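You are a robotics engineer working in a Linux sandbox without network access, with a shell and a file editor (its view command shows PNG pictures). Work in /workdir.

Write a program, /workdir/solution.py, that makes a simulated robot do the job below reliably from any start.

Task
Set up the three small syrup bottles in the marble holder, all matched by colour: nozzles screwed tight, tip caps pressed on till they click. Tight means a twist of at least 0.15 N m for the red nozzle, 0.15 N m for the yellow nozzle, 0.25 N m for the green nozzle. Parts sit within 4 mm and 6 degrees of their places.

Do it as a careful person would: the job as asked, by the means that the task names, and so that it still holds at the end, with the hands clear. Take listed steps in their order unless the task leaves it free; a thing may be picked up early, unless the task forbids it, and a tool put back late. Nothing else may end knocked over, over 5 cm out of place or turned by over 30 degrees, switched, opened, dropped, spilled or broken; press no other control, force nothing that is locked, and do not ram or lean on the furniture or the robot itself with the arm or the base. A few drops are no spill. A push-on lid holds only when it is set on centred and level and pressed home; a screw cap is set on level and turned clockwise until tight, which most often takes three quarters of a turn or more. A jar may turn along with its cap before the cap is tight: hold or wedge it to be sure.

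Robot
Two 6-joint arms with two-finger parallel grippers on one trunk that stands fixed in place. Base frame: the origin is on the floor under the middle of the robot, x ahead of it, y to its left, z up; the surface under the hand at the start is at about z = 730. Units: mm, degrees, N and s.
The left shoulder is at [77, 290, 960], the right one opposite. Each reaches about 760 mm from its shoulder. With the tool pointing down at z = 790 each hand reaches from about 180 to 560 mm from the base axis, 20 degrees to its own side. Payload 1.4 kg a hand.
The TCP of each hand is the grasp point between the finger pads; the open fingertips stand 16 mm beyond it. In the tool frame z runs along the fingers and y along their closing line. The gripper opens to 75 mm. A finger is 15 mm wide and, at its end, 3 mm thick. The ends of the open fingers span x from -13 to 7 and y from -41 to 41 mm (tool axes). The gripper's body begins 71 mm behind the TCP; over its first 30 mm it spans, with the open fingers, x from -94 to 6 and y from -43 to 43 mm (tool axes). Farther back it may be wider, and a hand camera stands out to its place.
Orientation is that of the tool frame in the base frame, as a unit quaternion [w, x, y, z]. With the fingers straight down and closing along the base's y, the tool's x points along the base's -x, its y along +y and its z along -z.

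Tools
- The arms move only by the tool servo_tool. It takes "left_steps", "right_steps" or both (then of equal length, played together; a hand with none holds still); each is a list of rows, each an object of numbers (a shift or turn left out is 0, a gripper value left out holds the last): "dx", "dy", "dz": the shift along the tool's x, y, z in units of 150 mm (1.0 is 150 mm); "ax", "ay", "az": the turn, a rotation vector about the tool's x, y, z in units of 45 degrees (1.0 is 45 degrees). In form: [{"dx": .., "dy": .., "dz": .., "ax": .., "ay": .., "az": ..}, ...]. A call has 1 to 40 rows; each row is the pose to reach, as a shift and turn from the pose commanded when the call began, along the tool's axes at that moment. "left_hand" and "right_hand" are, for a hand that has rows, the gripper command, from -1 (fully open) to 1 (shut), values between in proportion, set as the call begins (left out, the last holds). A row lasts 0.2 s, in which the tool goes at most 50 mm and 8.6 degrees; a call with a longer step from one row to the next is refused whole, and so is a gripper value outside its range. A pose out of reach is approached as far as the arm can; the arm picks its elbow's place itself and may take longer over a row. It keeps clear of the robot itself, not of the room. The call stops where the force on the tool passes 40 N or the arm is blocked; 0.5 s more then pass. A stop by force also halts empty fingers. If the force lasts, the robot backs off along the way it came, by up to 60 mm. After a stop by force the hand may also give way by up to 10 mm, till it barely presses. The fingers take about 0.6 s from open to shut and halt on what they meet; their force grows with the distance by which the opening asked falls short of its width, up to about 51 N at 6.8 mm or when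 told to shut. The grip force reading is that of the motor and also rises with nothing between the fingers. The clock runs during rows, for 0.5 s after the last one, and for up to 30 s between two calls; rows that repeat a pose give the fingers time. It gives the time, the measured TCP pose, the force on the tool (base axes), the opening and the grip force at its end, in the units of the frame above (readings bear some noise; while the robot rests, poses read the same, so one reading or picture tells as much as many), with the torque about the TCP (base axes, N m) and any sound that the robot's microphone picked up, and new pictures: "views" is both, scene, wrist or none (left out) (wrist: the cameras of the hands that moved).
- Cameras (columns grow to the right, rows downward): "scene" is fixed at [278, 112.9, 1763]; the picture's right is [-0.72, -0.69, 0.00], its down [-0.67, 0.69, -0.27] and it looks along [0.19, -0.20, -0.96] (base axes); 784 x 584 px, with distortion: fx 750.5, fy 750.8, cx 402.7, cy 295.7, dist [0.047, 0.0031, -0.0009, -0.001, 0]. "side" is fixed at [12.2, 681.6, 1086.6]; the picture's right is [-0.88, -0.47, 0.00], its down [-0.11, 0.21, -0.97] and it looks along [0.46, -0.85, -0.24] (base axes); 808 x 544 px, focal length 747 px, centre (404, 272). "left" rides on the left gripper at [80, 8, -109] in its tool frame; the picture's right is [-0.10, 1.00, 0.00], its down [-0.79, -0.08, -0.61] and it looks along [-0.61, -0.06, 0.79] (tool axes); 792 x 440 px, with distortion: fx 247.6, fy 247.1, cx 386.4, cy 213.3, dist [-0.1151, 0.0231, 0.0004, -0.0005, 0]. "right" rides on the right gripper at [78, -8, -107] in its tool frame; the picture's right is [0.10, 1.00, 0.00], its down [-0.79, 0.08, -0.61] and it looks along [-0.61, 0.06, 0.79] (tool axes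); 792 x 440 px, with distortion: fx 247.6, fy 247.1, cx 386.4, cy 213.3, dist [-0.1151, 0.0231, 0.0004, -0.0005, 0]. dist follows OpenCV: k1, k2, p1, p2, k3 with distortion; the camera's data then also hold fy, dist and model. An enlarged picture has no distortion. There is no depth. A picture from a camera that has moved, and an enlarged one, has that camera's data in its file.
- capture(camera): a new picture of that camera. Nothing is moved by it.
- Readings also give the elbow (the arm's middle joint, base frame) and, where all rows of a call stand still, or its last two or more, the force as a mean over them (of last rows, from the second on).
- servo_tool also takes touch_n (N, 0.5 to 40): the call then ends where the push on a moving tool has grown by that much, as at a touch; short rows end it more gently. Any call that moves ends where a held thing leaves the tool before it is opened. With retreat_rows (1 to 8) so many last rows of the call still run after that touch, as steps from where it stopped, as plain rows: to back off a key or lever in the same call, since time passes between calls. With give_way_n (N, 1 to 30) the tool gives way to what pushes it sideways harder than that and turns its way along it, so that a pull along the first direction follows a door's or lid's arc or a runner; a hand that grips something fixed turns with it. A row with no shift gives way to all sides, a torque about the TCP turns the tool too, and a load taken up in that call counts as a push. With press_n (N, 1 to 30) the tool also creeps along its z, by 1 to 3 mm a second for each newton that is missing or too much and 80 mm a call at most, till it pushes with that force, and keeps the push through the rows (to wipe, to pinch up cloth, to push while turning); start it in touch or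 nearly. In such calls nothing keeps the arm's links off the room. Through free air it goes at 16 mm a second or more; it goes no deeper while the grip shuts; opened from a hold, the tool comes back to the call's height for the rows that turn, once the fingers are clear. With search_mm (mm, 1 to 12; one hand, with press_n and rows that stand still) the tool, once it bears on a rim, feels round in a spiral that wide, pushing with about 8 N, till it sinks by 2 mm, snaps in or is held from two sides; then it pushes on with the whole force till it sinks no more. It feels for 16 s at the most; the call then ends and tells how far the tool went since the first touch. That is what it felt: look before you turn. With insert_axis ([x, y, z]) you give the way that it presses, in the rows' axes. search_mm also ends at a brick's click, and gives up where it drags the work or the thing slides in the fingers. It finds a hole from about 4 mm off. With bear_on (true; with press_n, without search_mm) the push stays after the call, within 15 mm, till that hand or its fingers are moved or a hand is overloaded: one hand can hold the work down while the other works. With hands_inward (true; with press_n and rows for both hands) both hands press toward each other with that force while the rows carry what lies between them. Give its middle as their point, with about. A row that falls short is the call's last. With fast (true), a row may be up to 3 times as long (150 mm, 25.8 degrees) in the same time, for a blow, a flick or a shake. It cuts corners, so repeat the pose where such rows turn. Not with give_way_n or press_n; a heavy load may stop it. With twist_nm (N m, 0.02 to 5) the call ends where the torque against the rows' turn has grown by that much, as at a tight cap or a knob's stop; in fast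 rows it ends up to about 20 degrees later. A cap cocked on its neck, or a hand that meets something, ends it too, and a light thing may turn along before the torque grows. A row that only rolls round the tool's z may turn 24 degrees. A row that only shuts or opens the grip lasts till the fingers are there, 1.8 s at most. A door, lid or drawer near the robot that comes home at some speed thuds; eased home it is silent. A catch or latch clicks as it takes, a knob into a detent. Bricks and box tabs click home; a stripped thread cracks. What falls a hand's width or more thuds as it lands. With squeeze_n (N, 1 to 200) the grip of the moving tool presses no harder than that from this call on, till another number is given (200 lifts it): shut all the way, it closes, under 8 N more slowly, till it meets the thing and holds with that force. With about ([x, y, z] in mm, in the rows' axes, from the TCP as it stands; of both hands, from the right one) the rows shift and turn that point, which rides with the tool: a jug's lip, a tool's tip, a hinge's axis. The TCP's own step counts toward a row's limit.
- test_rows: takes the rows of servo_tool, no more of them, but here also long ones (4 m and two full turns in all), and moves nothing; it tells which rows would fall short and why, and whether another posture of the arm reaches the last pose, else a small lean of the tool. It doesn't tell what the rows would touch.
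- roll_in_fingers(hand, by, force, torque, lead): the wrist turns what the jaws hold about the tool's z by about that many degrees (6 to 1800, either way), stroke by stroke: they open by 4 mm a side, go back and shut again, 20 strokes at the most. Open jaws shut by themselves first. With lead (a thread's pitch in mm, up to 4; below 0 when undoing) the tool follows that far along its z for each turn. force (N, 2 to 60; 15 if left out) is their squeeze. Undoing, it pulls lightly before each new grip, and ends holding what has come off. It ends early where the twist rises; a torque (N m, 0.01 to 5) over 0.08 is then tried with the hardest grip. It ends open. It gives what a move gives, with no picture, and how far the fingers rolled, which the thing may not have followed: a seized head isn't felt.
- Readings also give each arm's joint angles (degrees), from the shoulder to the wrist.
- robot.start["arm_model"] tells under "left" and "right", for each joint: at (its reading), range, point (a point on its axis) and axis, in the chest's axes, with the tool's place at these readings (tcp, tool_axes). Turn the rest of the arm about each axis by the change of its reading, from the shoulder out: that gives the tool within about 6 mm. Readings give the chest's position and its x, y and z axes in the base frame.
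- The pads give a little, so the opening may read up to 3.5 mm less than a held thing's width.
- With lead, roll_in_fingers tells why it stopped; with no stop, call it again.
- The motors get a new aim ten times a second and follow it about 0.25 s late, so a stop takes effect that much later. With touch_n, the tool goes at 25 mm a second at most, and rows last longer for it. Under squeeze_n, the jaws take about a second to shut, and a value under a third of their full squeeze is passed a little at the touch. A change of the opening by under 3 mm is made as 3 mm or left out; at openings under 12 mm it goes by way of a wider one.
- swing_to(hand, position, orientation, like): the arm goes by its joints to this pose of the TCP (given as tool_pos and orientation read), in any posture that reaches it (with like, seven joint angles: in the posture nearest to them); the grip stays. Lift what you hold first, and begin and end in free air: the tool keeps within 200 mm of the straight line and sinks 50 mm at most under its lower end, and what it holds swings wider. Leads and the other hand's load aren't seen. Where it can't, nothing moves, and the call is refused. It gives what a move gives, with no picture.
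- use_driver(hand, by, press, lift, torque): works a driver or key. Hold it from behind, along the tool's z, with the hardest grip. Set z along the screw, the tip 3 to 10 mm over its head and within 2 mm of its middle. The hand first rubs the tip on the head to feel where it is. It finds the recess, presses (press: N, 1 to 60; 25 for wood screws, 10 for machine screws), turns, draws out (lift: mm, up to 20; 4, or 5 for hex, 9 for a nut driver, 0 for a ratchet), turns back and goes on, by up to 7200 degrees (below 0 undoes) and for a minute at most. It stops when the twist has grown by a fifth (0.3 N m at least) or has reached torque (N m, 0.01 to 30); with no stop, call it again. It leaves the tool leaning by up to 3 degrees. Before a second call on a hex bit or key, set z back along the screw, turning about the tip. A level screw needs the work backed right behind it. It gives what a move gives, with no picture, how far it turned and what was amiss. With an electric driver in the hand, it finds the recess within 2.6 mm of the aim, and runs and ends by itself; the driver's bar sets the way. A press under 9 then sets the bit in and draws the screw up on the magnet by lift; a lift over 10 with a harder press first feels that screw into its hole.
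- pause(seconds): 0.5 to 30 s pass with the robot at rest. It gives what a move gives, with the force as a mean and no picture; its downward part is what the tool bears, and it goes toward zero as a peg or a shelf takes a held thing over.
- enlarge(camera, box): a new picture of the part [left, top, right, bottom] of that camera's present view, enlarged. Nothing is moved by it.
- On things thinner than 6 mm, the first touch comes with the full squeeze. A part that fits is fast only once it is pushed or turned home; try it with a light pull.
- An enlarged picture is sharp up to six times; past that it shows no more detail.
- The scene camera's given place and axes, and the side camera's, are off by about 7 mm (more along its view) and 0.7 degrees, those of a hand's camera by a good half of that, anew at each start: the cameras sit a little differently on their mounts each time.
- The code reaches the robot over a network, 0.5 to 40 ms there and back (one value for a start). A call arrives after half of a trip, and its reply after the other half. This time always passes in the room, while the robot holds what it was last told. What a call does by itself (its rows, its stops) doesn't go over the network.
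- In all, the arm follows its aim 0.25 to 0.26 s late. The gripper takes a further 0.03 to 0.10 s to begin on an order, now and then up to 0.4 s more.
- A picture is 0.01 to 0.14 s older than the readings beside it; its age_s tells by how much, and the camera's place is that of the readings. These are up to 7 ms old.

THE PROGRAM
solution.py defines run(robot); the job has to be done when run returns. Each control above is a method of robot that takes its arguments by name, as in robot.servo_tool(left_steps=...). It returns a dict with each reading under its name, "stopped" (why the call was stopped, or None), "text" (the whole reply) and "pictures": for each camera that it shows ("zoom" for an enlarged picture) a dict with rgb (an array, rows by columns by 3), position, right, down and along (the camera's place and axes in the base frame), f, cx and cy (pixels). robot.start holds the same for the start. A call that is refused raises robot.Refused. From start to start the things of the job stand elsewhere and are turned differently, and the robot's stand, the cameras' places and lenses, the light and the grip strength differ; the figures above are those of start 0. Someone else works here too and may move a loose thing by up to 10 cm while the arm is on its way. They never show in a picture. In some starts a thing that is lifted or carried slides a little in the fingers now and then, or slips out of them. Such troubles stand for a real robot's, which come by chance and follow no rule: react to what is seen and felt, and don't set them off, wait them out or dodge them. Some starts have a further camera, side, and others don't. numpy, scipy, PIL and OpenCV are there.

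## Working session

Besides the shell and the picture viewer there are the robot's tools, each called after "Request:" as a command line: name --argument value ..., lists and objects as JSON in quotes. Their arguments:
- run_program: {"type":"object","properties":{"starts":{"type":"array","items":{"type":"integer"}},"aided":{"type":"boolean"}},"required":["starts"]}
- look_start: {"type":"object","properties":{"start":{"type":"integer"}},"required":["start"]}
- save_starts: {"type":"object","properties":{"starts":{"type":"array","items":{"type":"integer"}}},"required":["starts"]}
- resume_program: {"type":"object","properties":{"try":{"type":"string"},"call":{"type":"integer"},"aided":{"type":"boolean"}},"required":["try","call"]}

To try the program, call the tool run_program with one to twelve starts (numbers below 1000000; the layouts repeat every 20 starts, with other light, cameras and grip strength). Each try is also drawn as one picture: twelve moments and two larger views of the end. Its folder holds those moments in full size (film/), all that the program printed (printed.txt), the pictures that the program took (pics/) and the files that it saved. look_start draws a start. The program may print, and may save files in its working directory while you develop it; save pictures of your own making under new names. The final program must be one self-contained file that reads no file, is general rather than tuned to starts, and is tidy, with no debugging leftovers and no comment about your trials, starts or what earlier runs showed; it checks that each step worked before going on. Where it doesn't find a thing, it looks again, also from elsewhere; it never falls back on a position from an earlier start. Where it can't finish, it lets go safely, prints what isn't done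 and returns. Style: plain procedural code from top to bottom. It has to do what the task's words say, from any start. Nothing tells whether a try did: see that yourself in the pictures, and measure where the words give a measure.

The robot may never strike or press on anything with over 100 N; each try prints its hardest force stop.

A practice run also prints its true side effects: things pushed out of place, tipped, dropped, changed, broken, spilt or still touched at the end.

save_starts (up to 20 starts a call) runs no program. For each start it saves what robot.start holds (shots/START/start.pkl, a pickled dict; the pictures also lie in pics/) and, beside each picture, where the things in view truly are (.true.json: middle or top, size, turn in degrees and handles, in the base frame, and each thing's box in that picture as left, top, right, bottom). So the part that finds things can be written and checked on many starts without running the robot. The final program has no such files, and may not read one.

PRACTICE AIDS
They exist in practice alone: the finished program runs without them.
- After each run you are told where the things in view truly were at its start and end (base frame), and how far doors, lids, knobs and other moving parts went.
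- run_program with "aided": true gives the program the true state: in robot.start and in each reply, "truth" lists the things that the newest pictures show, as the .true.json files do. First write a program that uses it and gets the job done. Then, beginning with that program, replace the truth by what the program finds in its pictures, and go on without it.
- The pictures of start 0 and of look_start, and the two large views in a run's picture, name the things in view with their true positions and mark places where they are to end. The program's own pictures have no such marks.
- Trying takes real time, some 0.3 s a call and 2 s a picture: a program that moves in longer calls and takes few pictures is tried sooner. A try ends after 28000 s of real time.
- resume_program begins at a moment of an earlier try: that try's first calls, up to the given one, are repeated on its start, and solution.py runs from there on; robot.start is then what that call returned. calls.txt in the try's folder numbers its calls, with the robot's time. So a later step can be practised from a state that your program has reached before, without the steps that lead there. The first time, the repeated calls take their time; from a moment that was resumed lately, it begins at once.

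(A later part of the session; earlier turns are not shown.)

```bash
cd /workdir; cat src/d_plan.py src/e_grip.py
```

```text
# ---------------------------------------------------------------- planning

TRAVEL_HEIGHT = 126.0
PARK = DEG * np.array([-30, 5, 102, 70, 90, -30])
SURVEY = DEG * np.array([[-5, 15, 103, 47, 73, -42], [51, 11, 119, 37, 122, -96], [52, 18, 91, 61, 94, 44],
                         [50, 28, 80, 73, 111, 70], [1, 13, 120, 58, 59, 70]])


@cache
def hand_balls(hand, gap):
    """Balls (x, y, z, radius) that make up a gripper with its camera; on the fingers they are points."""
    balls = []
    for z in (15, 9, 2, -6, -15, -25, -36, -50):
        far = np.interp(z, (-50, -38, -12, 15), (-94, -60, -27, -5))
        thickness = np.interp(z, (-48, -12, 15), (25, 7, 3))
        balls += [(x, s * (gap / 2 + out), z, 0) for x in np.linspace(7, far, int((7 - far) / 14) + 2)
                  for s in (-1, 1) for out in (0, thickness)]
    balls += [(x, s * max(gap / 2 + 10, 30), -70, 16) for x in (-80, -56, -32, -8) for s in (-1, 0, 1)]
    balls += [(-44, 0, z, 33) for z in (-105, -135, -165)] + [(x, 0, -122, 8) for x in (0, 20, 40, 60)]
    return np.array(balls + [(-80, 0, -98, 16), (89, -8 * SIDE[hand], -118, 18)], float)


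def arm_balls(hand, q, gap, load=()):
    """Balls in the base frame that make up an arm, and the parts (kind, pose in the hand) in it."""
    c = world.calibration[hand]
    T, (elbow, pitch, wrist, motor) = links(hand, q + joint_errors(hand, q, c))
    own = hand_balls(hand, round(gap))
    arm = np.vstack([np.linspace(elbow, pitch, 7), (wrist + pitch) / 2, np.linspace(wrist, motor, 3)])
    points = [apply(T, own[:, :3]), arm] + [apply(T @ at, np.vstack(SOLIDS[kind])[::2]) for kind, at in load]
    points = apply(foot_error(hand, c), np.vstack(points))
    return points, np.r_[own[:, 3], np.full(len(arm), 41), np.zeros(len(points) - len(own) - len(arm))]


def load_of(hand):
    back = inverse(tool(hand))
    return [(thing.kind, back @ place_of(thing)) for thing in world.things.values() if root_of(thing).hand == hand]


def resting_things(but=()):
    return [thing for thing in world.things.values()
            if root_of(thing).hand is None and all(thing is not spared for spared in but)]


def clearances(points, radii, things):
    """The least distance from balls to each of these things."""
    return np.array([(distance_to(thing, points) - radii).min() for thing in things] + [99])


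def cells(points):
    return (np.clip(np.searchsorted(CHART_X, points[:, 0]), 0, len(CHART_X) - 1),
            np.clip(np.searchsorted(CHART_Y, points[:, 1]), 0, len(CHART_Y) - 1))


def intrusion(points, radii):
    """How deep balls reach into what is charted, or into the robot's trunk."""
    heights = world.chart[cells(points)]
    trunk = np.minimum(130 - points[:, 0], 200 - abs(points[:, 1])) + radii
    return max(((TABLE + heights - points[:, 2] + radii) * (heights > 0)).max() / 3, trunk.max(), 0)


def arm_distance(one, other):
    """The least distance between two sets of balls."""
    squares = (one[0] ** 2).sum(1)[:, None] + (other[0] ** 2).sum(1) - 2 * one[0] @ other[0].T
    return (np.sqrt(np.maximum(squares, 0)) - one[1][:, None] - other[1]).min()


def crowding(rooms):
    """A cost for small clearances; infinite for a collision."""
    return np.inf if min(rooms) < 1.5 else 0.15 * (np.maximum(14 - np.array(rooms), 0) ** 2).sum()


def reach_cost(hand, T):
    """A cost for a pose's nearness to the limits of the joints; infinite beyond them."""
    room = joint_room(hand, joints_for(hand, T)) / DEG
    return np.inf if room < 2 else 0.15 * max(12 - room, 0) ** 2


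def pose_cost(hand, T, gap, but=()):
    """How bad it would be to have a hand at T, amid all things but these."""
    cost = reach_cost(hand, T)
    if cost == np.inf:
        return cost
    points, radii = arm_balls(hand, joints_for(hand, T), gap)
    above_table = (points[:, 2] - radii)[radii > 0].min() - TABLE
    return cost + crowding([*clearances(points, radii, resting_things(but)), above_table]) + intrusion(points, radii)


def between(start, end, most):
    """Values from start to end, in steps no longer than most."""
    n = int(np.ceil(max(np.max(abs(end - start) / most), 1)))
    return [start + (end - start) * k / n for k in range(1, n + 1)]


def best_way(hand, ways, room):
    """Of ways (cost, joint angles along it), a cheap one that keeps about this much room."""
    gap, load, things, mate = gap_of(hand), load_of(hand), resting_things(), other_hand(hand)
    mate_balls = arm_balls(mate, joints(mate), gap_of(mate), load_of(mate))

    def lacks(q):
        points, radii = arm_balls(hand, q, gap, load)
        return np.maximum([*(room - clearances(points, radii, things)), intrusion(points, radii),
                           room + 12 - arm_distance((points, radii), mate_balls),
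                           10 * (1 - joint_room(hand, q) / DEG)], 0)

    best_cost, best = np.inf, None
    for trial, (cost, path) in enumerate(ways):
        if trial == 0:
            allowed = np.maximum(lacks(joints(hand)), lacks(path[-1]))
        if cost < best_cost:
            along = np.array([lacks(q) for q in path])
            excess = np.maximum(along - allowed - 1.5, 0).max(0).sum()
            cost += 12 * excess + along.sum() / 20
            if cost < best_cost and excess < 0.6 * room:
                best_cost, best = cost, path
        if best_cost < 20 + trial:
            break
    if best is None:
        raise Trouble(f"no free way for the {hand} hand")
    return [true_tool(hand, q) for q in best]


def high_ways(hand, goal):
    """Ways to the pose goal that go up, across at a height that clears a bottle, and down."""
    gap, load, random = gap_of(hand), load_of(hand), np.random.default_rng(0)

    def too_low(q):
        points, radii = arm_balls(hand, q, gap, load)
        return max(TABLE + TRAVEL_HEIGHT - (points[:, 2] - radii).min(), 0)

    def raised(q, extra):
        T = true_tool(hand, q)
        higher = [joints_for(hand, shift(0, 0, rise) @ T) for rise in np.arange(12, too_low(q) + extra + 12, 12)]
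        return [q] + [step for step in higher if joint_room(hand, step) > 1 * DEG]

    for trial in range(60):
        up, down = (raised(q, (0, 30, 65)[trial % 3]) for q in (joints(hand), joints_for(hand, goal)))
        via = (up[-1] + down[-1]) / 2
        if trial >= 3:
            T = nudged(true_tool(hand, via), random.normal(0, 1, 6) * (70, 70, 40, 0.1, 0.2, 0.4))
            via = np.clip(joints_for(hand, T), LIMITS[:, 0] + 10 * DEG, LIMITS[:, 1] - 10 * DEG)
        across = between(up[-1], via, 3.5 * DEG) + between(via, down[-1], 3.5 * DEG)
        yield max(map(too_low, across)) + (len(up + across + down)) / 4, up[1:] + across + down[-2::-1]


def swing_angle(hand, goal):
    """How far a hand has to turn about the upright to head like the pose goal, the way its wrist allows."""
    R = goal[:3, :3] @ tool(hand)[:3, :3].T
    angle, roll = np.arctan2(R[1, 0], R[0, 0]), SIDE[hand] * (joints(hand) - joints_for(hand, goal))[5]
    return angle + 2 * np.pi * np.round((roll - angle) / (2 * np.pi))


def level_ways(hand, goal):
    """Ways to the pose goal on which the load stays upright, the low ones first."""
    start, random = tool(hand), np.random.default_rng(0)
    middle = load_of(hand)[0][1][:3, 3]
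    first, last = np.r_[apply(start, middle), 0], np.r_[apply(goal, middle), swing_angle(hand, goal)]
    for trial in range(90):
        rise = (0, 0, 0, 40, 40, 130)[trial % 6]
        level = np.array([0, 0, max(first[2] + rise, last[2]), 0])
        corners = [first, first * (1, 1, 0, 1) + level, None, last * (1, 1, 0, 1) + level, last]
        corners[2] = (corners[1] + corners[3]) / 2 + random.normal(0, 1, 4) * (70, 70, 0, 0.5) * (trial > 0)
        steps = [step for a, b in zip(corners, corners[1:]) for step in between(a, b, (14, 14, 14, 5 * DEG))]
        poses = [shift(*step[:3]) @ spin(UP * step[3]) @ shift(*-first[:3]) @ start for step in steps]
        yield (level[2] - last[2]) / 2 + len(steps) / 4, [joints_for(hand, T) for T in poses + [goal]]


def travel(hand, goal):
    """Takes a hand to a pose, clear of all that is known; a bottle in it stays upright and low."""
    if any(kind == "bottle" for kind, _ in load_of(hand)):
        way = best_way(hand, level_ways(hand, goal), 14)
    else:
        way = best_way(hand, high_ways(hand, goal), 20)
    if follow(hand, way):
        raise Trouble(f"the {hand} hand was stopped on its way: {world.now['stopped']}")


def park(hand):
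    travel(hand, true_tool(hand, PARK))


def survey():
    """Both hands look over the table; gives the pictures, and one of each hand's open fingers."""
    sights, finger_looks = [], []
    for hand in HANDS:
        follow(hand, joint_line(hand, PARK))
    for hand in HANDS:
        set_gap(hand, 0)
        for k, q in enumerate(SURVEY):
            follow(hand, joint_line(hand, q))
            sights.append(take_look(hand))
            if k == 2:
                set_gap(hand, 75)
                finger_looks.append(zoom_on(hand, apply(tool(hand), box((7, -25), (-50, 50), (16, -25)))))
                set_gap(hand, 0)
        follow(hand, joint_line(hand, PARK))
    return sights, finger_looks


def begin(robot):
    world.robot, world.now, world.things, world.wood, world.aim = robot, dict(robot.start), {}, {}, {}
    world.aim = {hand: read_pose(hand) for hand in HANDS}
    world.calibration = {hand: np.zeros(len(CALIBRATION_SD)) for hand in HANDS}
    world.mount = {hand: inverse(read_pose(hand)) @ given_pose(robot.start["pictures"][hand]) for hand in HANDS}
    world.lens = {hand: make_look(hand, robot.start["pictures"][hand]) for hand in HANDS}
    world.wood = {}


# ---------------------------------------------------------------- choosing grips and places

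PINCH = np.array([1.0, 0.0, 8.5])
FINGER_CORNERS = np.array([(7.5, 0, 13.85), (-5, 0, 13.85), (-16, 0, 1)])
HEADINGS = np.arange(0, 360, 7.5) * DEG
TILTS = np.arange(-30, 55, 5) * DEG
GRIP_HEIGHT = {"bottle": 80.0, "nozzle": 8.0, "cap": 0.0}
WIDTH = {"bottle": 47.0, "nozzle": 39.4, "cap": 14.0}
OPENING = {"bottle": 75, "nozzle": 62, "cap": 38}
STAND_OFF = 50.0


def pointing(heading, tilt):
    """The tool leaning from straight down, its fingers toward the heading and closing level."""
    return spin(UP * heading) @ spin(EY * (np.pi - tilt))


def heading_of(T):
    return np.arctan2(-T[0, 1], T[1, 1])


def swung(T, point, angle):
    """T turned about the upright through a point."""
    return shift(*point) @ spin(UP * angle) @ shift(*-np.asarray(point)) @ T


def backed_off(T):
    return T @ shift(0, 0, -STAND_OFF)


def pinch(kind, at, heading, tilt):
    """The tool pose that pinches a part, with the fingertips just above the part's lowest point."""
    T = shift(*apply(at, UP * GRIP_HEIGHT[kind])) @ pointing(heading, tilt) @ shift(*-PINCH)
    lowest = apply(at, SOLIDS[kind][0])[:, 2].min()
    return shift(0, 0, max(lowest + 1.8 - apply(T, FINGER_CORNERS)[:, 2].min(), 0)) @ T


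def placing(T, at, point, upright=True):
    """T shifted, and turned as little as need be, so that the part at its place in the hand is at a point."""
    R = turn_onto((T @ at)[:3, 2], UP) @ T[:3, :3] if upright else T[:3, :3]
    return pose(R, point - R @ at[:3, 3])


def best_place(hand, T, point, thing):
    """The cost and the best of the poses T swung about a point, for a hand that holds a thing there."""
    options = [swung(T, point, angle) for angle in HEADINGS]
    costs = [reach_cost(hand, shift(0, 0, 42) @ option) / 2 + reach_cost(hand, option @ shift(0, 0, -25)) / 2
             for option in options]
    costs = [cost if cost == np.inf else cost + pose_cost(hand, option, WIDTH[thing.kind] + 8, stack_of(thing))
             for cost, option in zip(costs, options)]
    return min(costs), options[np.argmin(costs)]


def best_grip(thing, point, upright=True, hands=HANDS, tilts=TILTS):
    """The best grip for bringing a part to a point, or None if there is none."""
    best, heading_sets = Record(cost=np.inf), [HEADINGS]
    if is_lying(thing.at):
        heading_sets = [[np.arctan2(thing.at[1, 2], thing.at[0, 2]) + quarter * np.pi / 2]
                        for quarter in ((0, 2) if upright else (0, 2, 1, 3))]
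    for tilt, hand, headings in product(sorted(tilts, key=abs), hands, heading_sets):
        cost = abs(tilt) / (6 * DEG) + length(thing.at[:2, 3] - foot(hand)[:2]) / 60
        if cost < best.cost:
            options = [pinch(thing.kind, thing.at, heading, tilt) for heading in headings]
            costs = [reach_cost(hand, backed_off(T)) / 2 + pose_cost(hand, T, OPENING[thing.kind], [thing])
                     for T in options]
            cost, T = cost + min(costs), options[np.argmin(costs)]
        if cost < best.cost:
            cost += best_place(hand, placing(T, inverse(T) @ thing.at, point, upright), point, thing)[0]
        if cost < best.cost:
            best = Record(cost=cost, hand=hand, pose=T, tilt=tilt)
    return best if best.cost < np.inf else None


def free_spots(but):
    """Spots in front of the robot where a part could stand, each with a cost for what is near it."""
    spots = []
    for spot in box(np.arange(260, 500, 25), np.arange(-200, 201, 25), [TABLE]):
        ring = spot + circle(45, 5, ANGLES[::4])[0]
        room = clearances(ring, 0, resting_things(but)).min()
        if room > 0 and world.bare[cells(ring)].all():
            spots.append((max(60 - room, 0) / 4, spot))
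    return spots


def screwing_arc(hand, spot, but, mate_balls=None):
    """The longest run of headings, clockwise, over which a hand can turn the nozzle of a bottle here."""
    seat, runs = shift(*spot + UP * NOZZLE_SEAT), [[]]
    for heading in np.arctan2(*(spot - foot(hand))[1::-1]) + np.arange(130, -131, -10) * DEG:
        T = pinch("nozzle", seat, heading, 0)
        free = reach_cost(hand, T) < 6 and reach_cost(hand, shift(0, 0, 25) @ T) < np.inf
        if free:
            points, radii = arm_balls(hand, joints_for(hand, T), 54)
            free = intrusion(points, radii) < 5 and clearances(points, radii, resting_things(but)).min() > 8
        if free and mate_balls:
            free = arm_distance((points[radii > 0], radii[radii > 0]), mate_balls) > 14
        runs = runs[:-1] + [runs[-1] + [heading]] if free else runs + [[]]
    return max(runs, key=len)


def steadying_pose(spot, heading, tilt):
    """The tool pose that holds a bottle from the side, low enough to leave its neck free."""
    T = shift(*spot) @ pointing(heading, tilt)
    return shift(0, 0, TABLE + 9 - apply(T, (-96, 0, -54))[2]) @ T


def best_hold(spot, but):
    """The best way for one hand to hold a bottle at a spot while the other turns its nozzle, or None."""
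    holds = []
    for hand, heading, tilt in product(HANDS, HEADINGS, DEG * np.array([-68, -71, -74, -77, -80])):
        T = steadying_pose(spot, heading, tilt)
        cost = pose_cost(hand, T, 75, but)
        if cost < np.inf:
            cost += pose_cost(hand, T @ shift(0, 0, -40), 75, but) / 2
            holds.append(Record(cost=cost, hand=hand, pose=T))
    best = Record(cost=np.inf)
    for hold in sorted(holds, key=lambda hold: hold.cost)[:6]:
        if hold.cost < best.cost:
            balls = arm_balls(hold.hand, joints_for(hold.hand, hold.pose), WIDTH["bottle"])
            hold.arc = screwing_arc(other_hand(hold.hand), spot, but, balls)
            hold.cost += np.inf if len(hold.arc) < 5 else 3 * max(10 - len(hold.arc), 0)
            best = min(best, hold, key=lambda option: option.cost)
    return best if best.cost < np.inf else None


def best_work_spot(bottle, hand):
    """Where a bottle should stand for this hand to screw its nozzle on, with the other's help."""
    options = []
    for cost, spot in [(0, bottle.at[:3, 3])] + [(cost + 6, spot) for cost, spot in free_spots([bottle])]:
        arc = screwing_arc(hand, spot, [bottle])
        if len(arc) >= 9:
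            options.append((cost + max(21 - len(arc), 0) + length(spot - bottle.at[:3, 3]) / 60, spot))
    best_cost, best = np.inf, None
    for cost, spot in sorted(options, key=lambda option: option[0]):
        hold = best_hold(spot, [bottle]) if cost + 12 < best_cost else None
        if hold and cost + hold.cost < best_cost and best_grip(bottle, spot):
            best_cost, best = cost + hold.cost, spot
    if best is None:
        raise Trouble(f"no room to work on the {name_of(bottle)}")
    return best
```

```bash
cd /workdir; for k in 0 1 2 4; do echo == $k; cut -c1-230 runs/014_start$k/log.txt; done
```

```text
== 0
checkpoint c0 call 32
  [32-32 t71 cpu0.1] best_grip green bottle [310.  50. 730.] -> left cost 8 head 75 tilt 0 
  [32-32 t71 cpu0.1] best_grip green bottle [310.  25. 730.] -> left cost 8 head 75 tilt 0 
  [32-32 t71 cpu0.1] best_grip green bottle [310.  75. 730.] -> left cost 8 head 75 tilt 0 
  [32-32 t71 cpu0.1] best_grip green bottle [335.  50. 730.] -> left cost 8 head 75 tilt 0 
  [32-32 t71 cpu0.1] best_grip green bottle [360. -25. 730.] -> left cost 8 head 75 tilt 0 
 [32-32 t71 cpu7.2] best_work_spot green bottle right -> [360. -25. 730.] 
   [32-32 t71 cpu0.1] best_grip green bottle [360.  -25.  730.7] False -> left cost 8 head 75 tilt 0 
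   [33-34 t100 cpu0.1] travel left [539.1 220.8 869.2] -> None 
   [35-36 t100 cpu0.0] look_closely left ['green bottle'] -> ok green bottle fit 0.72/68 [539.8 217.8 730.8] | gB [537, 222, 790] y-72 t0
  [32-40 t105 cpu0.3] take green bottle [360.  -25.  730.7] -> True 
   [41] servo_tool {} stopped: stopped in row 5 (left hand): the held thing left the tool; the commanded pose is now the measured one
  [40-41 t110 cpu2.8] travel left [358.6 -24.  828.2] -> RAISED 
 [32-41 t110 cpu3.1] move_over green bottle [360. -25. 730.] -> RAISED 
[32-41 t110 cpu10.4] set_nozzle_on green nozzle green bottle -> RAISED 
== 1
checkpoint c0 call 32
  [32-32 t74 cpu0.1] best_grip green bottle [385.   0. 730.] -> left cost 8 head 52 tilt 0 
  [32-32 t74 cpu0.2] best_grip green bottle [385.  25. 730.] -> left cost 8 head 52 tilt 0 
 [32-32 t74 cpu6.2] best_work_spot green bottle right -> [385.  25. 730.] 
   [32-32 t74 cpu0.1] best_grip green bottle [385.  25. 730.] False -> left cost 8 head 52 tilt 0 
   [33-34 t102 cpu0.1] travel left [508.2 177.3 868.5] -> None 
   [35-36 t102 cpu0.0] look_closely left ['green bottle'] -> ok green bottle fit 0.78/68 [508.1 175.5 730.1] | gB [514, 170, 790] y103 t0
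  [32-42 t109 cpu0.3] take green bottle [385.  25. 730.] -> True 
  [42-43 t112 cpu0.0] travel left [386.7  26.2 831.4] -> None 
 [32-48 t117 cpu0.4] move_over green bottle [385.  25. 730.] -> None 
  [48-48 t117 cpu0.1] best_grip green nozzle [385.   25.  837.6] True -> right cost 14 head -0 tilt 0 
  [48-49 t124 cpu0.1] travel left [272.6 455.1 966.3] -> None 
  [50-51 t130 cpu0.0] travel right [ 445.6 -126.8  796. ] -> None 
  [52-53 t130 cpu0.0] look_closely right ['green nozzle'] -> ok green nozzle fit 0.79/62 [ 445.4 -127.7  729.6] | gN [448, -132, 749] y-97 t0
 [48-59 t136 cpu0.5] take green nozzle [385.   25.  837.6] -> True 
 [59-61 t147 cpu0.1] travel right [386.7  22.6 873.5] -> None 
 [62-62 t147 cpu0.0] seek [1] green bottle -> False 
 [62-63 t147 cpu0.1] look_closely right ['green nozzle', 'green bottle'] -> ok green nozzle fit 0.78/32 [388.2  20.8 860.9] green bottle fit 0.66/68 [390.   26.7 730. ] | gN [388, 15, 878] y57 t1 gB [392, 21, 790] y103 t0
 [63-69 t152 cpu0.0] line_up green nozzle 0 [390.   26.7 855. ] -> None err [-0.4  0.1  0.5]
 [69-72 t154 cpu0.0] line_up green nozzle 0 [390.   26.7 851.5] -> None err [0.4 0.1 0. ]
  * turned q7 -79 green nozzle [390.   25.8 843.3] F [-1.6 -2.9 -0.4] Mz 0.03 gap 38.0 gB [390, 21, 790] y89 t0 gN [390, 22, 862] y33 t0 
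  * ran 55 q7 -27 green nozzle [387.6  23.5 843. ] F [3.4 2.2 8.7] Mz 0.08 gap 38.0 gB [389, 19, 790] y77 t0 gN [389, 20, 861] y-22 t1 
 [79-80 t163 cpu0.0] look_closely right ['green nozzle'] -> ok green nozzle fit 0.73/60 [387.2  24.5 843.8] | gN [389, 19, 861] y-22 t0
  * ran 80 q7 -27 green nozzle [387.2  20.4 843.6] F [-1.6 -2.1  5.4] Mz 0.06 gap 37.7 gB [391, 13, 791] y46 t2 gN [388, 14, 861] y-101 t2 
 [86-87 t173 cpu0.1] look_closely right ['green nozzle'] -> ok green nozzle fit 0.70/64 [391.7  17.7 844. ] | gN [393, 12, 861] y-101 t0
  * ran 80 q7 -28 green nozzle [392.9  11.3 843.9] F [-0.5 -1.4  6.8] Mz 0.07 gap 37.4 gB [395, 3, 791] y-5 t2 gN [393, 4, 861] y179 t2 
 [94-95 t183 cpu0.1] look_closely right ['green nozzle'] -> RAISED green nozzle fit 0.19/64 [393.9  10.7 847. ] | gN [399, 3, 860] y179 t0
[32-95 t183 cpu7.9] set_nozzle_on green nozzle green bottle -> RAISED 
== 2
checkpoint c0 call 32
  [32-32 t70 cpu0.1] best_grip red bottle [360.  50. 730.] -> left cost 7 head -0 tilt 0 
  [32-32 t70 cpu0.1] best_grip red bottle [385.  25. 730.] -> left cost 7 head -0 tilt 0 
 [32-32 t70 cpu7.8] best_work_spot red bottle right -> [385.  25. 730.] 
   [32-32 t70 cpu0.1] best_grip red bottle [385.   25.  730.1] False -> left cost 7 head -0 tilt 0 
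   [33-34 t97 cpu0.1] travel left [421.  118.1 868.6] -> None 
   [35-36 t97 cpu0.0] look_closely left ['red bottle'] -> ok red bottle fit 0.82/68 [421.  118.1 730.2] | rB [426, 118, 790] y60 t0
  [32-42 t103 cpu0.3] take red bottle [385.   25.  730.1] -> True 
  [42-43 t106 cpu0.0] travel left [386.5  24.7 827.3] -> None 
 [32-48 t110 cpu0.3] move_over red bottle [385.  25. 730.] -> None 
  [48-48 t110 cpu0.1] best_grip red nozzle [385.   25.  837.6] True -> right cost 14 head -0 tilt 0 
  [48-49 t115 cpu0.0] travel left [275.2 453.1 962.9] -> None 
  [50-51 t121 cpu0.0] travel right [ 417.7 -165.4  796.1] -> None 
  [52-52 t121 cpu0.0] seek [1] red nozzle -> True 
  [52-52 t121 cpu0.1] best_grip red nozzle [385.   25.  837.6] True -> right cost 15 head -0 tilt 0 
  [53-54 t127 cpu0.1] travel right [ 463.9 -127.8  796.5] -> None 
  [55-56 t127 cpu0.0] look_closely right ['red nozzle'] -> ok red nozzle fit 0.84/62 [ 463.8 -127.4  730.2] | rN [469, -129, 749] y63 t0
 [48-60 t131 cpu0.7] take red nozzle [385.   25.  837.6] -> True 
 [60-62 t142 cpu0.1] travel right [385.1  24.8 874.8] -> None 
 [63-64 t142 cpu0.1] look_closely right ['red nozzle', 'red bottle'] -> ok red nozzle fit 0.83/35 [386.6  23.9 862.1] red bottle fit 0.65/68 [386.4  27.8 730.3] | rN [391, 24, 880] y-142 t0 rB [392, 26, 790] y60 t0
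 [64-67 t144 cpu0.0] line_up red nozzle 0 [386.4  27.8 855.3] -> None err [-0.   0.2  0.2]
 [67-72 t148 cpu0.0] line_up red nozzle 0 [386.4  27.8 851.8] -> None err [-0.  -0.1  0.4]
  * turned q7 -78 red nozzle [385.5  27.4 842.9] F [-0.7 -1.8  0.9] Mz 0.05 gap 38.0 rB [391, 27, 790] y50 t0 rN [391, 27, 862] y-166 t0 
  * ran 195 q7 105 red nozzle [385.3  25.3 840.4] F [3.2 1.5 8.1] Mz 0.08 gap 38.0 rB [390, 24, 790] y40 t1 rN [390, 24, 860] y-1 t1 
 [81-82 t165 cpu0.0] look_closely right ['red nozzle'] -> ok red nozzle fit 0.92/63 [387.2  25.  842.7] | rN [391, 25, 860] y-1 t0
  * ran 220 q7 105 red nozzle [385.1  23.4 839.6] F [-2.3 -2.4  5.2] Mz 0.06 gap 37.6 rB [391, 23, 790] y-25 t0 rN [390, 23, 859] y139 t1 
[32-90 t177 cpu9.3] set_nozzle_on red nozzle red bottle -> None 
checkpoint c1 call 90
  [90-91 t186 cpu0.1] travel right [ 277.4 -447.3  963.4] -> None 
  [92-93 t198 cpu3.4] travel left [357.   -1.7 822.8] -> None 
  [94-95 t198 cpu0.1] look_closely left ['red nozzle'] -> ok red nozzle fit 0.97/76 [385.9  20.9 841.2] | rN [391, 23, 859] y139 t0
 [90-98 t202 cpu3.9] steady red nozzle -> left cost 13 head -142 arc 6 z 78 
 [99-100 t209 cpu0.1] travel right [385.5  21.8 882.7] -> None 
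 [100-101 t209 cpu0.1] look_closely right ['red nozzle'] -> ok red nozzle fit 0.98/48 [386.9  23.6 841.7] | rN [392, 22, 859] y139 t0
 [102-103 t210 cpu0.1] look_closely right ['red nozzle'] -> ok red nozzle fit 0.98/49 [386.6  23.6 841.8] | rN [392, 22, 859] y139 t0
  * stroke q7 -17 red nozzle [387.4  23.4 840.7] F [-2.2 -4.1 -0.2] Mz 0.05 gap 37.4 rB [392, 22, 791] y-25 t1 rN [391, 23, 859] y90 t1 
 [111-112 t220 cpu0.0] look_closely right ['red nozzle'] -> ok red nozzle fit 0.88/51 [386.2  24.3 842.3] | rN [391, 23, 859] y90 t1
  * stroke q7 -17 red nozzle [387.1  24.1 840.9] F [-1.3 -2.4 -0.7] Mz 0.08 gap 37.6 rB [392, 22, 790] y-25 t1 rN [391, 23, 858] y42 t1 
 [118-119 t230 cpu0.0] look_closely right ['red nozzle'] -> ok red nozzle fit 0.94/50 [386.5  24.4 841.6] | rN [392, 23, 858] y41 t1
  * stroke q7 -17 red nozzle [386.8  25.7 841. ] F [-0.6 -3.5  0.1] Mz 0.06 gap 37.6 rB [392, 23, 790] y-25 t1 rN [391, 24, 858] y-8 t1 
 [125-126 t239 cpu0.1] look_closely right ['red nozzle'] -> ok red nozzle fit 0.90/51 [386.5  24.6 841. ] | rN [392, 23, 858] y-8 t1
   [130] servo_tool {'twist_nm': 0.15} stopped: stopped in row 9 (right hand): the torque grew by the amount asked; the commanded pose is now the measured one
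  * stroke q7 -25 red nozzle [388.2  24.  840. ] F [1.  2.3 1.7] Mz -0.17 gap 37.8 rB [392, 23, 790] y-25 t1 rN [391, 24, 857] y-48 t1 
  * step 0.14 q7 -25 red nozzle [388.3  23.2 839.6] F [-2.1 -2.4  0.2] Mz 0.15 gap 37.8 rB [392, 23, 790] y-25 t1 rN [392, 24, 857] y-49 t1 
  * step 0.17 q7 -24 red nozzle [389.6  23.8 842.1] F [-3.2 -3.1 -1.1] Mz 0.17 gap 37.8 rB [394, 23, 793] y-26 t1 rN [393, 24, 860] y-50 t1 
  * step 0.19 q7 -23 red nozzle [389.9  24.1 842.1] F [-2.  -2.  -1.6] Mz 0.20 gap 37.8 rB [394, 24, 793] y-26 t1 rN [393, 24, 860] y-51 t1 
  * step 0.14 q7 -21 red nozzle [390.8  24.7 842.6] F [1.2 1.2 1.1] Mz 0.19 gap 37.8 rB [395, 24, 793] y-25 t1 rN [394, 25, 860] y-53 t1 
  * step 0.20 q7 -19 red nozzle [390.2  24.3 842.3] F [-2.2 -2.  -1.6] Mz 0.24 gap 37.8 rB [395, 24, 793] y-25 t1 rN [394, 25, 860] y-55 t1 
  * step 0.27 q7 -18 red nozzle [391.3  24.4 843.6] F [-4.5 -4.1 -2.6] Mz 0.27 gap 37.8 rB [396, 25, 795] y-26 t1 rN [395, 25, 862] y-57 t1 
  * step 0.22 q7 -16 red nozzle [391.2  24.8 843.7] F [-1.2 -1.4 -0.1] Mz 0.23 gap 37.8 rB [396, 25, 794] y-26 t1 rN [395, 25, 861] y-58 t1 
 [140-141 t256 cpu0.1] look_closely right ['red nozzle'] -> ok red nozzle fit 0.96/52 [388.8  27.6 840.9] | rN [394, 26, 857] y-58 t1
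   [146] servo_tool {'twist_nm': 0.15} stopped: stopped in row 2 (right hand): the torque grew by the amount asked; the commanded pose is now the measured one
  * stroke q7 -61 red nozzle [389.9  26.7 841.1] F [2.1 3.7 0.5] Mz -0.22 gap 37.8 rB [394, 25, 790] y-25 t1 rN [394, 26, 857] y-59 t1 
  * step 0.10 q7 -61 red nozzle [389.4  25.6 840.5] F [-1.7 -1.2  0.1] Mz 0.08 gap 37.8 rB [394, 25, 790] y-25 t1 rN [394, 26, 857] y-59 t1 
  * step 0.20 q7 -60 red nozzle [389.4  25.5 840.4] F [-1.9 -1.8 -0.6] Mz 0.24 gap 37.8 rB [394, 25, 790] y-25 t1 rN [394, 26, 857] y-60 t1 
  * step 0.27 q7 -59 red nozzle [389.6  25.6 840.4] F [-1.5 -0.6  0.8] Mz 0.32 gap 37.8 rB [394, 25, 790] y-25 t1 rN [393, 26, 857] y-62 t1 
  * step 0.52 q7 -58 red nozzle [389.8  25.6 840.5] F [-1.4 -3.5  0.4] Mz 0.58 gap 37.8 rB [393, 25, 790] y-26 t1 rN [394, 26, 857] y-62 t1 
 [153-154 t274 cpu0.1] travel right [ 277.4 -447.3  963.4] -> None 
[90-156 t276 cpu4.8] tighten red nozzle -> None 
checkpoint c2 call 156
  [156-156 t276 cpu0.1] best_grip red cap [389.8  26.1 873.2] True -> right cost 24 head -4 tilt -5 
  [156-158 t290 cpu4.4] travel left [275.2 453.1 962.9] -> None 
  [159-160 t295 cpu0.1] travel right [ 311.7 -286.4  795. ] -> None 
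  [161-162 t295 cpu0.0] look_closely right ['red cap'] -> ok red cap fit 0.65/66 [ 304.4 -285.9  736. ] | rC [312, -287, 737] y177 t90
  [162-162 t295 cpu0.0] hole_evidence [1] red cap -> -3.5702903 
  [162-162 t295 cpu0.2] best_grip red cap [389.8  26.1 873.2] True -> right cost 35 head -5 tilt 25 
  [163-164 t302 cpu0.1] travel right [ 280.7 -283.9  791.8] -> None 
  [165-166 t302 cpu0.0] look_closely right ['red cap'] -> ok red cap fit 0.50/66 [ 301.9 -286.1  735.8] | rC [312, -287, 737] y177 t90
  [166-166 t302 cpu0.0] hole_evidence [1] red cap -> 4.0 
 [156-171 t307 cpu5.2] take red cap [389.8  26.1 873.2] -> RAISED 
[156-171 t307 cpu5.2] press_cap_on red cap red nozzle -> RAISED 
== 4
checkpoint c0 call 32
  [32-32 t74 cpu0.1] best_grip green bottle [385.  25. 730.] -> left cost 7 head -0 tilt 0 
 [32-32 t74 cpu5.3] best_work_spot green bottle left -> [385.  25. 730.] 
   [32-32 t74 cpu0.1] best_grip green bottle [385.   25.  729.6] False -> left cost 7 head -0 tilt 0 
   [33-34 t98 cpu0.1] travel left [471.1 222.6 868.1] -> None 
   [35-36 t98 cpu0.0] look_closely left ['green bottle'] -> ok green bottle fit 0.79/68 [470.5 221.7 729.6] | gB [476, 225, 790] y-106 t0
  [32-40 t103 cpu0.3] take green bottle [385.   25.  729.6] -> True 
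  [40-41 t109 cpu0.7] travel left [387.9  24.8 827.4] -> None 
 [32-47 t116 cpu1.1] move_over green bottle [385.  25. 730.] -> None 
  [47-47 t116 cpu0.1] best_grip green nozzle [385.   25.  837.6] True -> None 
 [47-47 t116 cpu0.1] take green nozzle [385.   25.  837.6] -> False 
 [47-47 t116 cpu2.2] best_grip green nozzle [460.  200.  729.7] -> left cost 38 head -165 tilt -30 
   [47-47 t116 cpu1.3] best_grip green nozzle [460.  200.  729.7] False -> left cost 38 head -165 tilt -30 
   [48-48 t121 cpu4.9] travel left [358.9  17.4 789.2] -> RAISED 
  [47-48 t121 cpu6.2] take green nozzle [460.  200.  729.7] -> RAISED 
 [47-48 t121 cpu6.2] move_over green nozzle [460. 200. 730.] -> RAISED 
[32-48 t121 cpu15.1] set_nozzle_on green nozzle green bottle -> RAISED 
```

View /workdir/runs/014_start4/film.png

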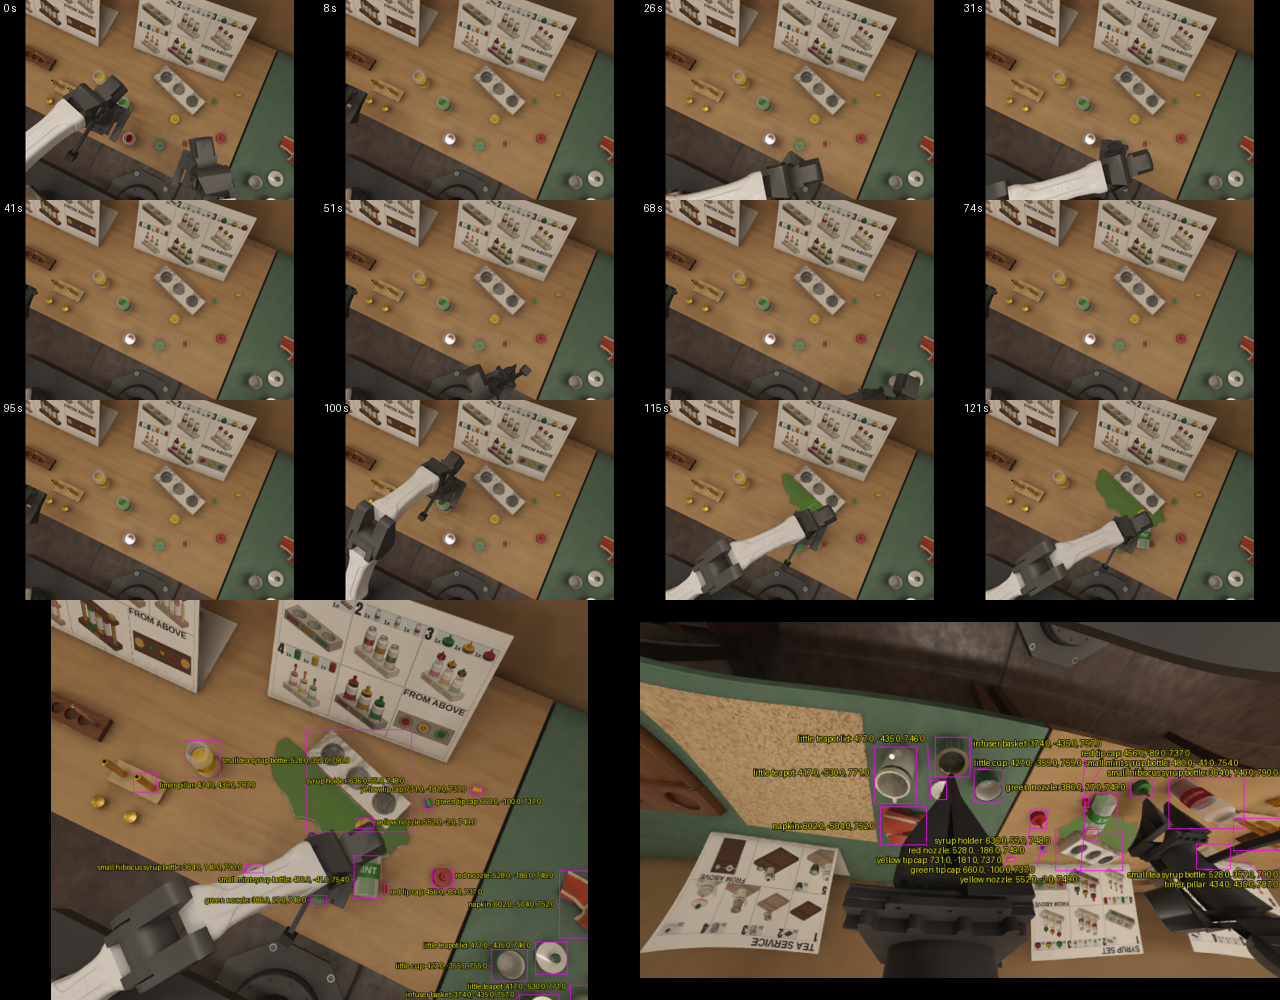

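```bash
cd /workdir; ls runs/014_start2/pics | tail -8; ls runs/014_start2/film; tail -12 runs/014_start2/calls.txt | cut -c1-260; cat dev/pic.py; cat dev/t24.py
```

```text
190_right.json
190_right.png
191_zoom.json
191_zoom.png
194_right.json
194_right.png
195_zoom.json
195_zoom.png
00_0s.png
01_22s.png
02_47s.png
03_64s.png
04_98s.png
05_121s.png
06_148s.png
07_175s.png
08_209s.png
09_232s.png
10_274s.png
11_307s.png
160 294.8 s servo_tool
161 294.8 s capture
162 294.9 s enlarge
163 295.9 s servo_tool
164 301.7 s servo_tool
165 301.7 s capture
166 301.8 s enlarge
167 302.6 s servo_tool
168 303.3 s servo_tool
169 304.0 s servo_tool
170 304.7 s servo_tool
171 306.8 s servo_tool
from x import *
import core, json, cv2, glob
from core import *
def picture(path):
    d=json.load(open(path.replace('.png','.json'))); d=dict(d); d['rgb']=cv2.imread(path)[:,:,::-1].copy(); return d
def state(run,name):
    vars(world).update(pickle.load(open(f'/workdir/runs/{run}/{name}.pkl','rb')))
def fake_now(gaps=(75,75)):
    world.now={}
    for h,g in zip(HANDS,gaps):
        T=links(h,PARK)[0]; v=turn_vector(T[:3,:3]); a=length(v)
        world.now.update({h+'_tool_pos':T[:3,3],h+'_orientation':[np.cos(a/2),*(v/a*np.sin(a/2))],h+'_finger_gap':g})
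def overlay(look,things,hand_wood=None):
    im=np.clip(look.rgb*world.wood[look.hand],0,255).astype(np.uint8)[:,:,::-1].copy()
    for t in things:
        T=place_of(t,[look]); P=contour(t,look.view@T)[0]; px,ok=locate(look,apply(T,P))
        for p in px[ok]: cv2.circle(im,(int(round(p[0]*8)),int(round(p[1]*8))),8,(255,255,0),-1,cv2.LINE_AA,3)
    return im
from pic import *
state('012_start0','c6')
ims=[]
qs={'left':np.array([11.5,43.9,136.5,-10.2,24.5,98.4])*DEG}
def draw(path,qs,crop,sc):
    p=picture(path); V=inverse(given_pose(p)); im=cv2.resize(p['rgb'][:,:,::-1],None,fx=sc,fy=sc,interpolation=cv2.INTER_CUBIC)
    im=(255*(im/255.)**0.6).astype(np.uint8).copy()
    look=Record(f=np.array([p['f'],p.get('fy',p['f'])]),centre=np.array([p['cx'],p['cy']]),distortion=p.get('dist',np.zeros(5)))
    for h,(q,g) in qs.items():
        P,r=arm_balls(h,q,g); S=apply(V,P); px=to_pixels(look,flat(S))*sc
        for a,b,z in zip(px,r,S[:,2]): cv2.circle(im,(int(a[0]),int(a[1])),max(1,int(b*p['f']/z*sc)),(0,255,255),1)
    x0,y0,x1,y1=[int(v*sc) for v in crop]; return im[y0:y1,x0:x1]

q=qs['left']; qr=np.array([55,40,66,75,90,72])*DEG
import re
a=draw('../runs/012_start0/pics/195_side.png',{'left':(q,47)},(100,100,508,544),1.8)
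q0=np.array([30.0,13.9,94.1,72.0,89.6,29.8])*DEG
b=draw('../start0/pics/000_side.png',{'left':(q0,75)},(220,0,560,300),2.6)
d=draw('../start0/pics/000_scene.png',{'left':(q0,75)},(200,330,450,584),2.2)
H=800; pad=lambda im: np.vstack([im,np.zeros((H-len(im),im.shape[1],3),np.uint8)])
cv2.imwrite('v.png',np.hstack([pad(a),pad(b),pad(d)]))
```

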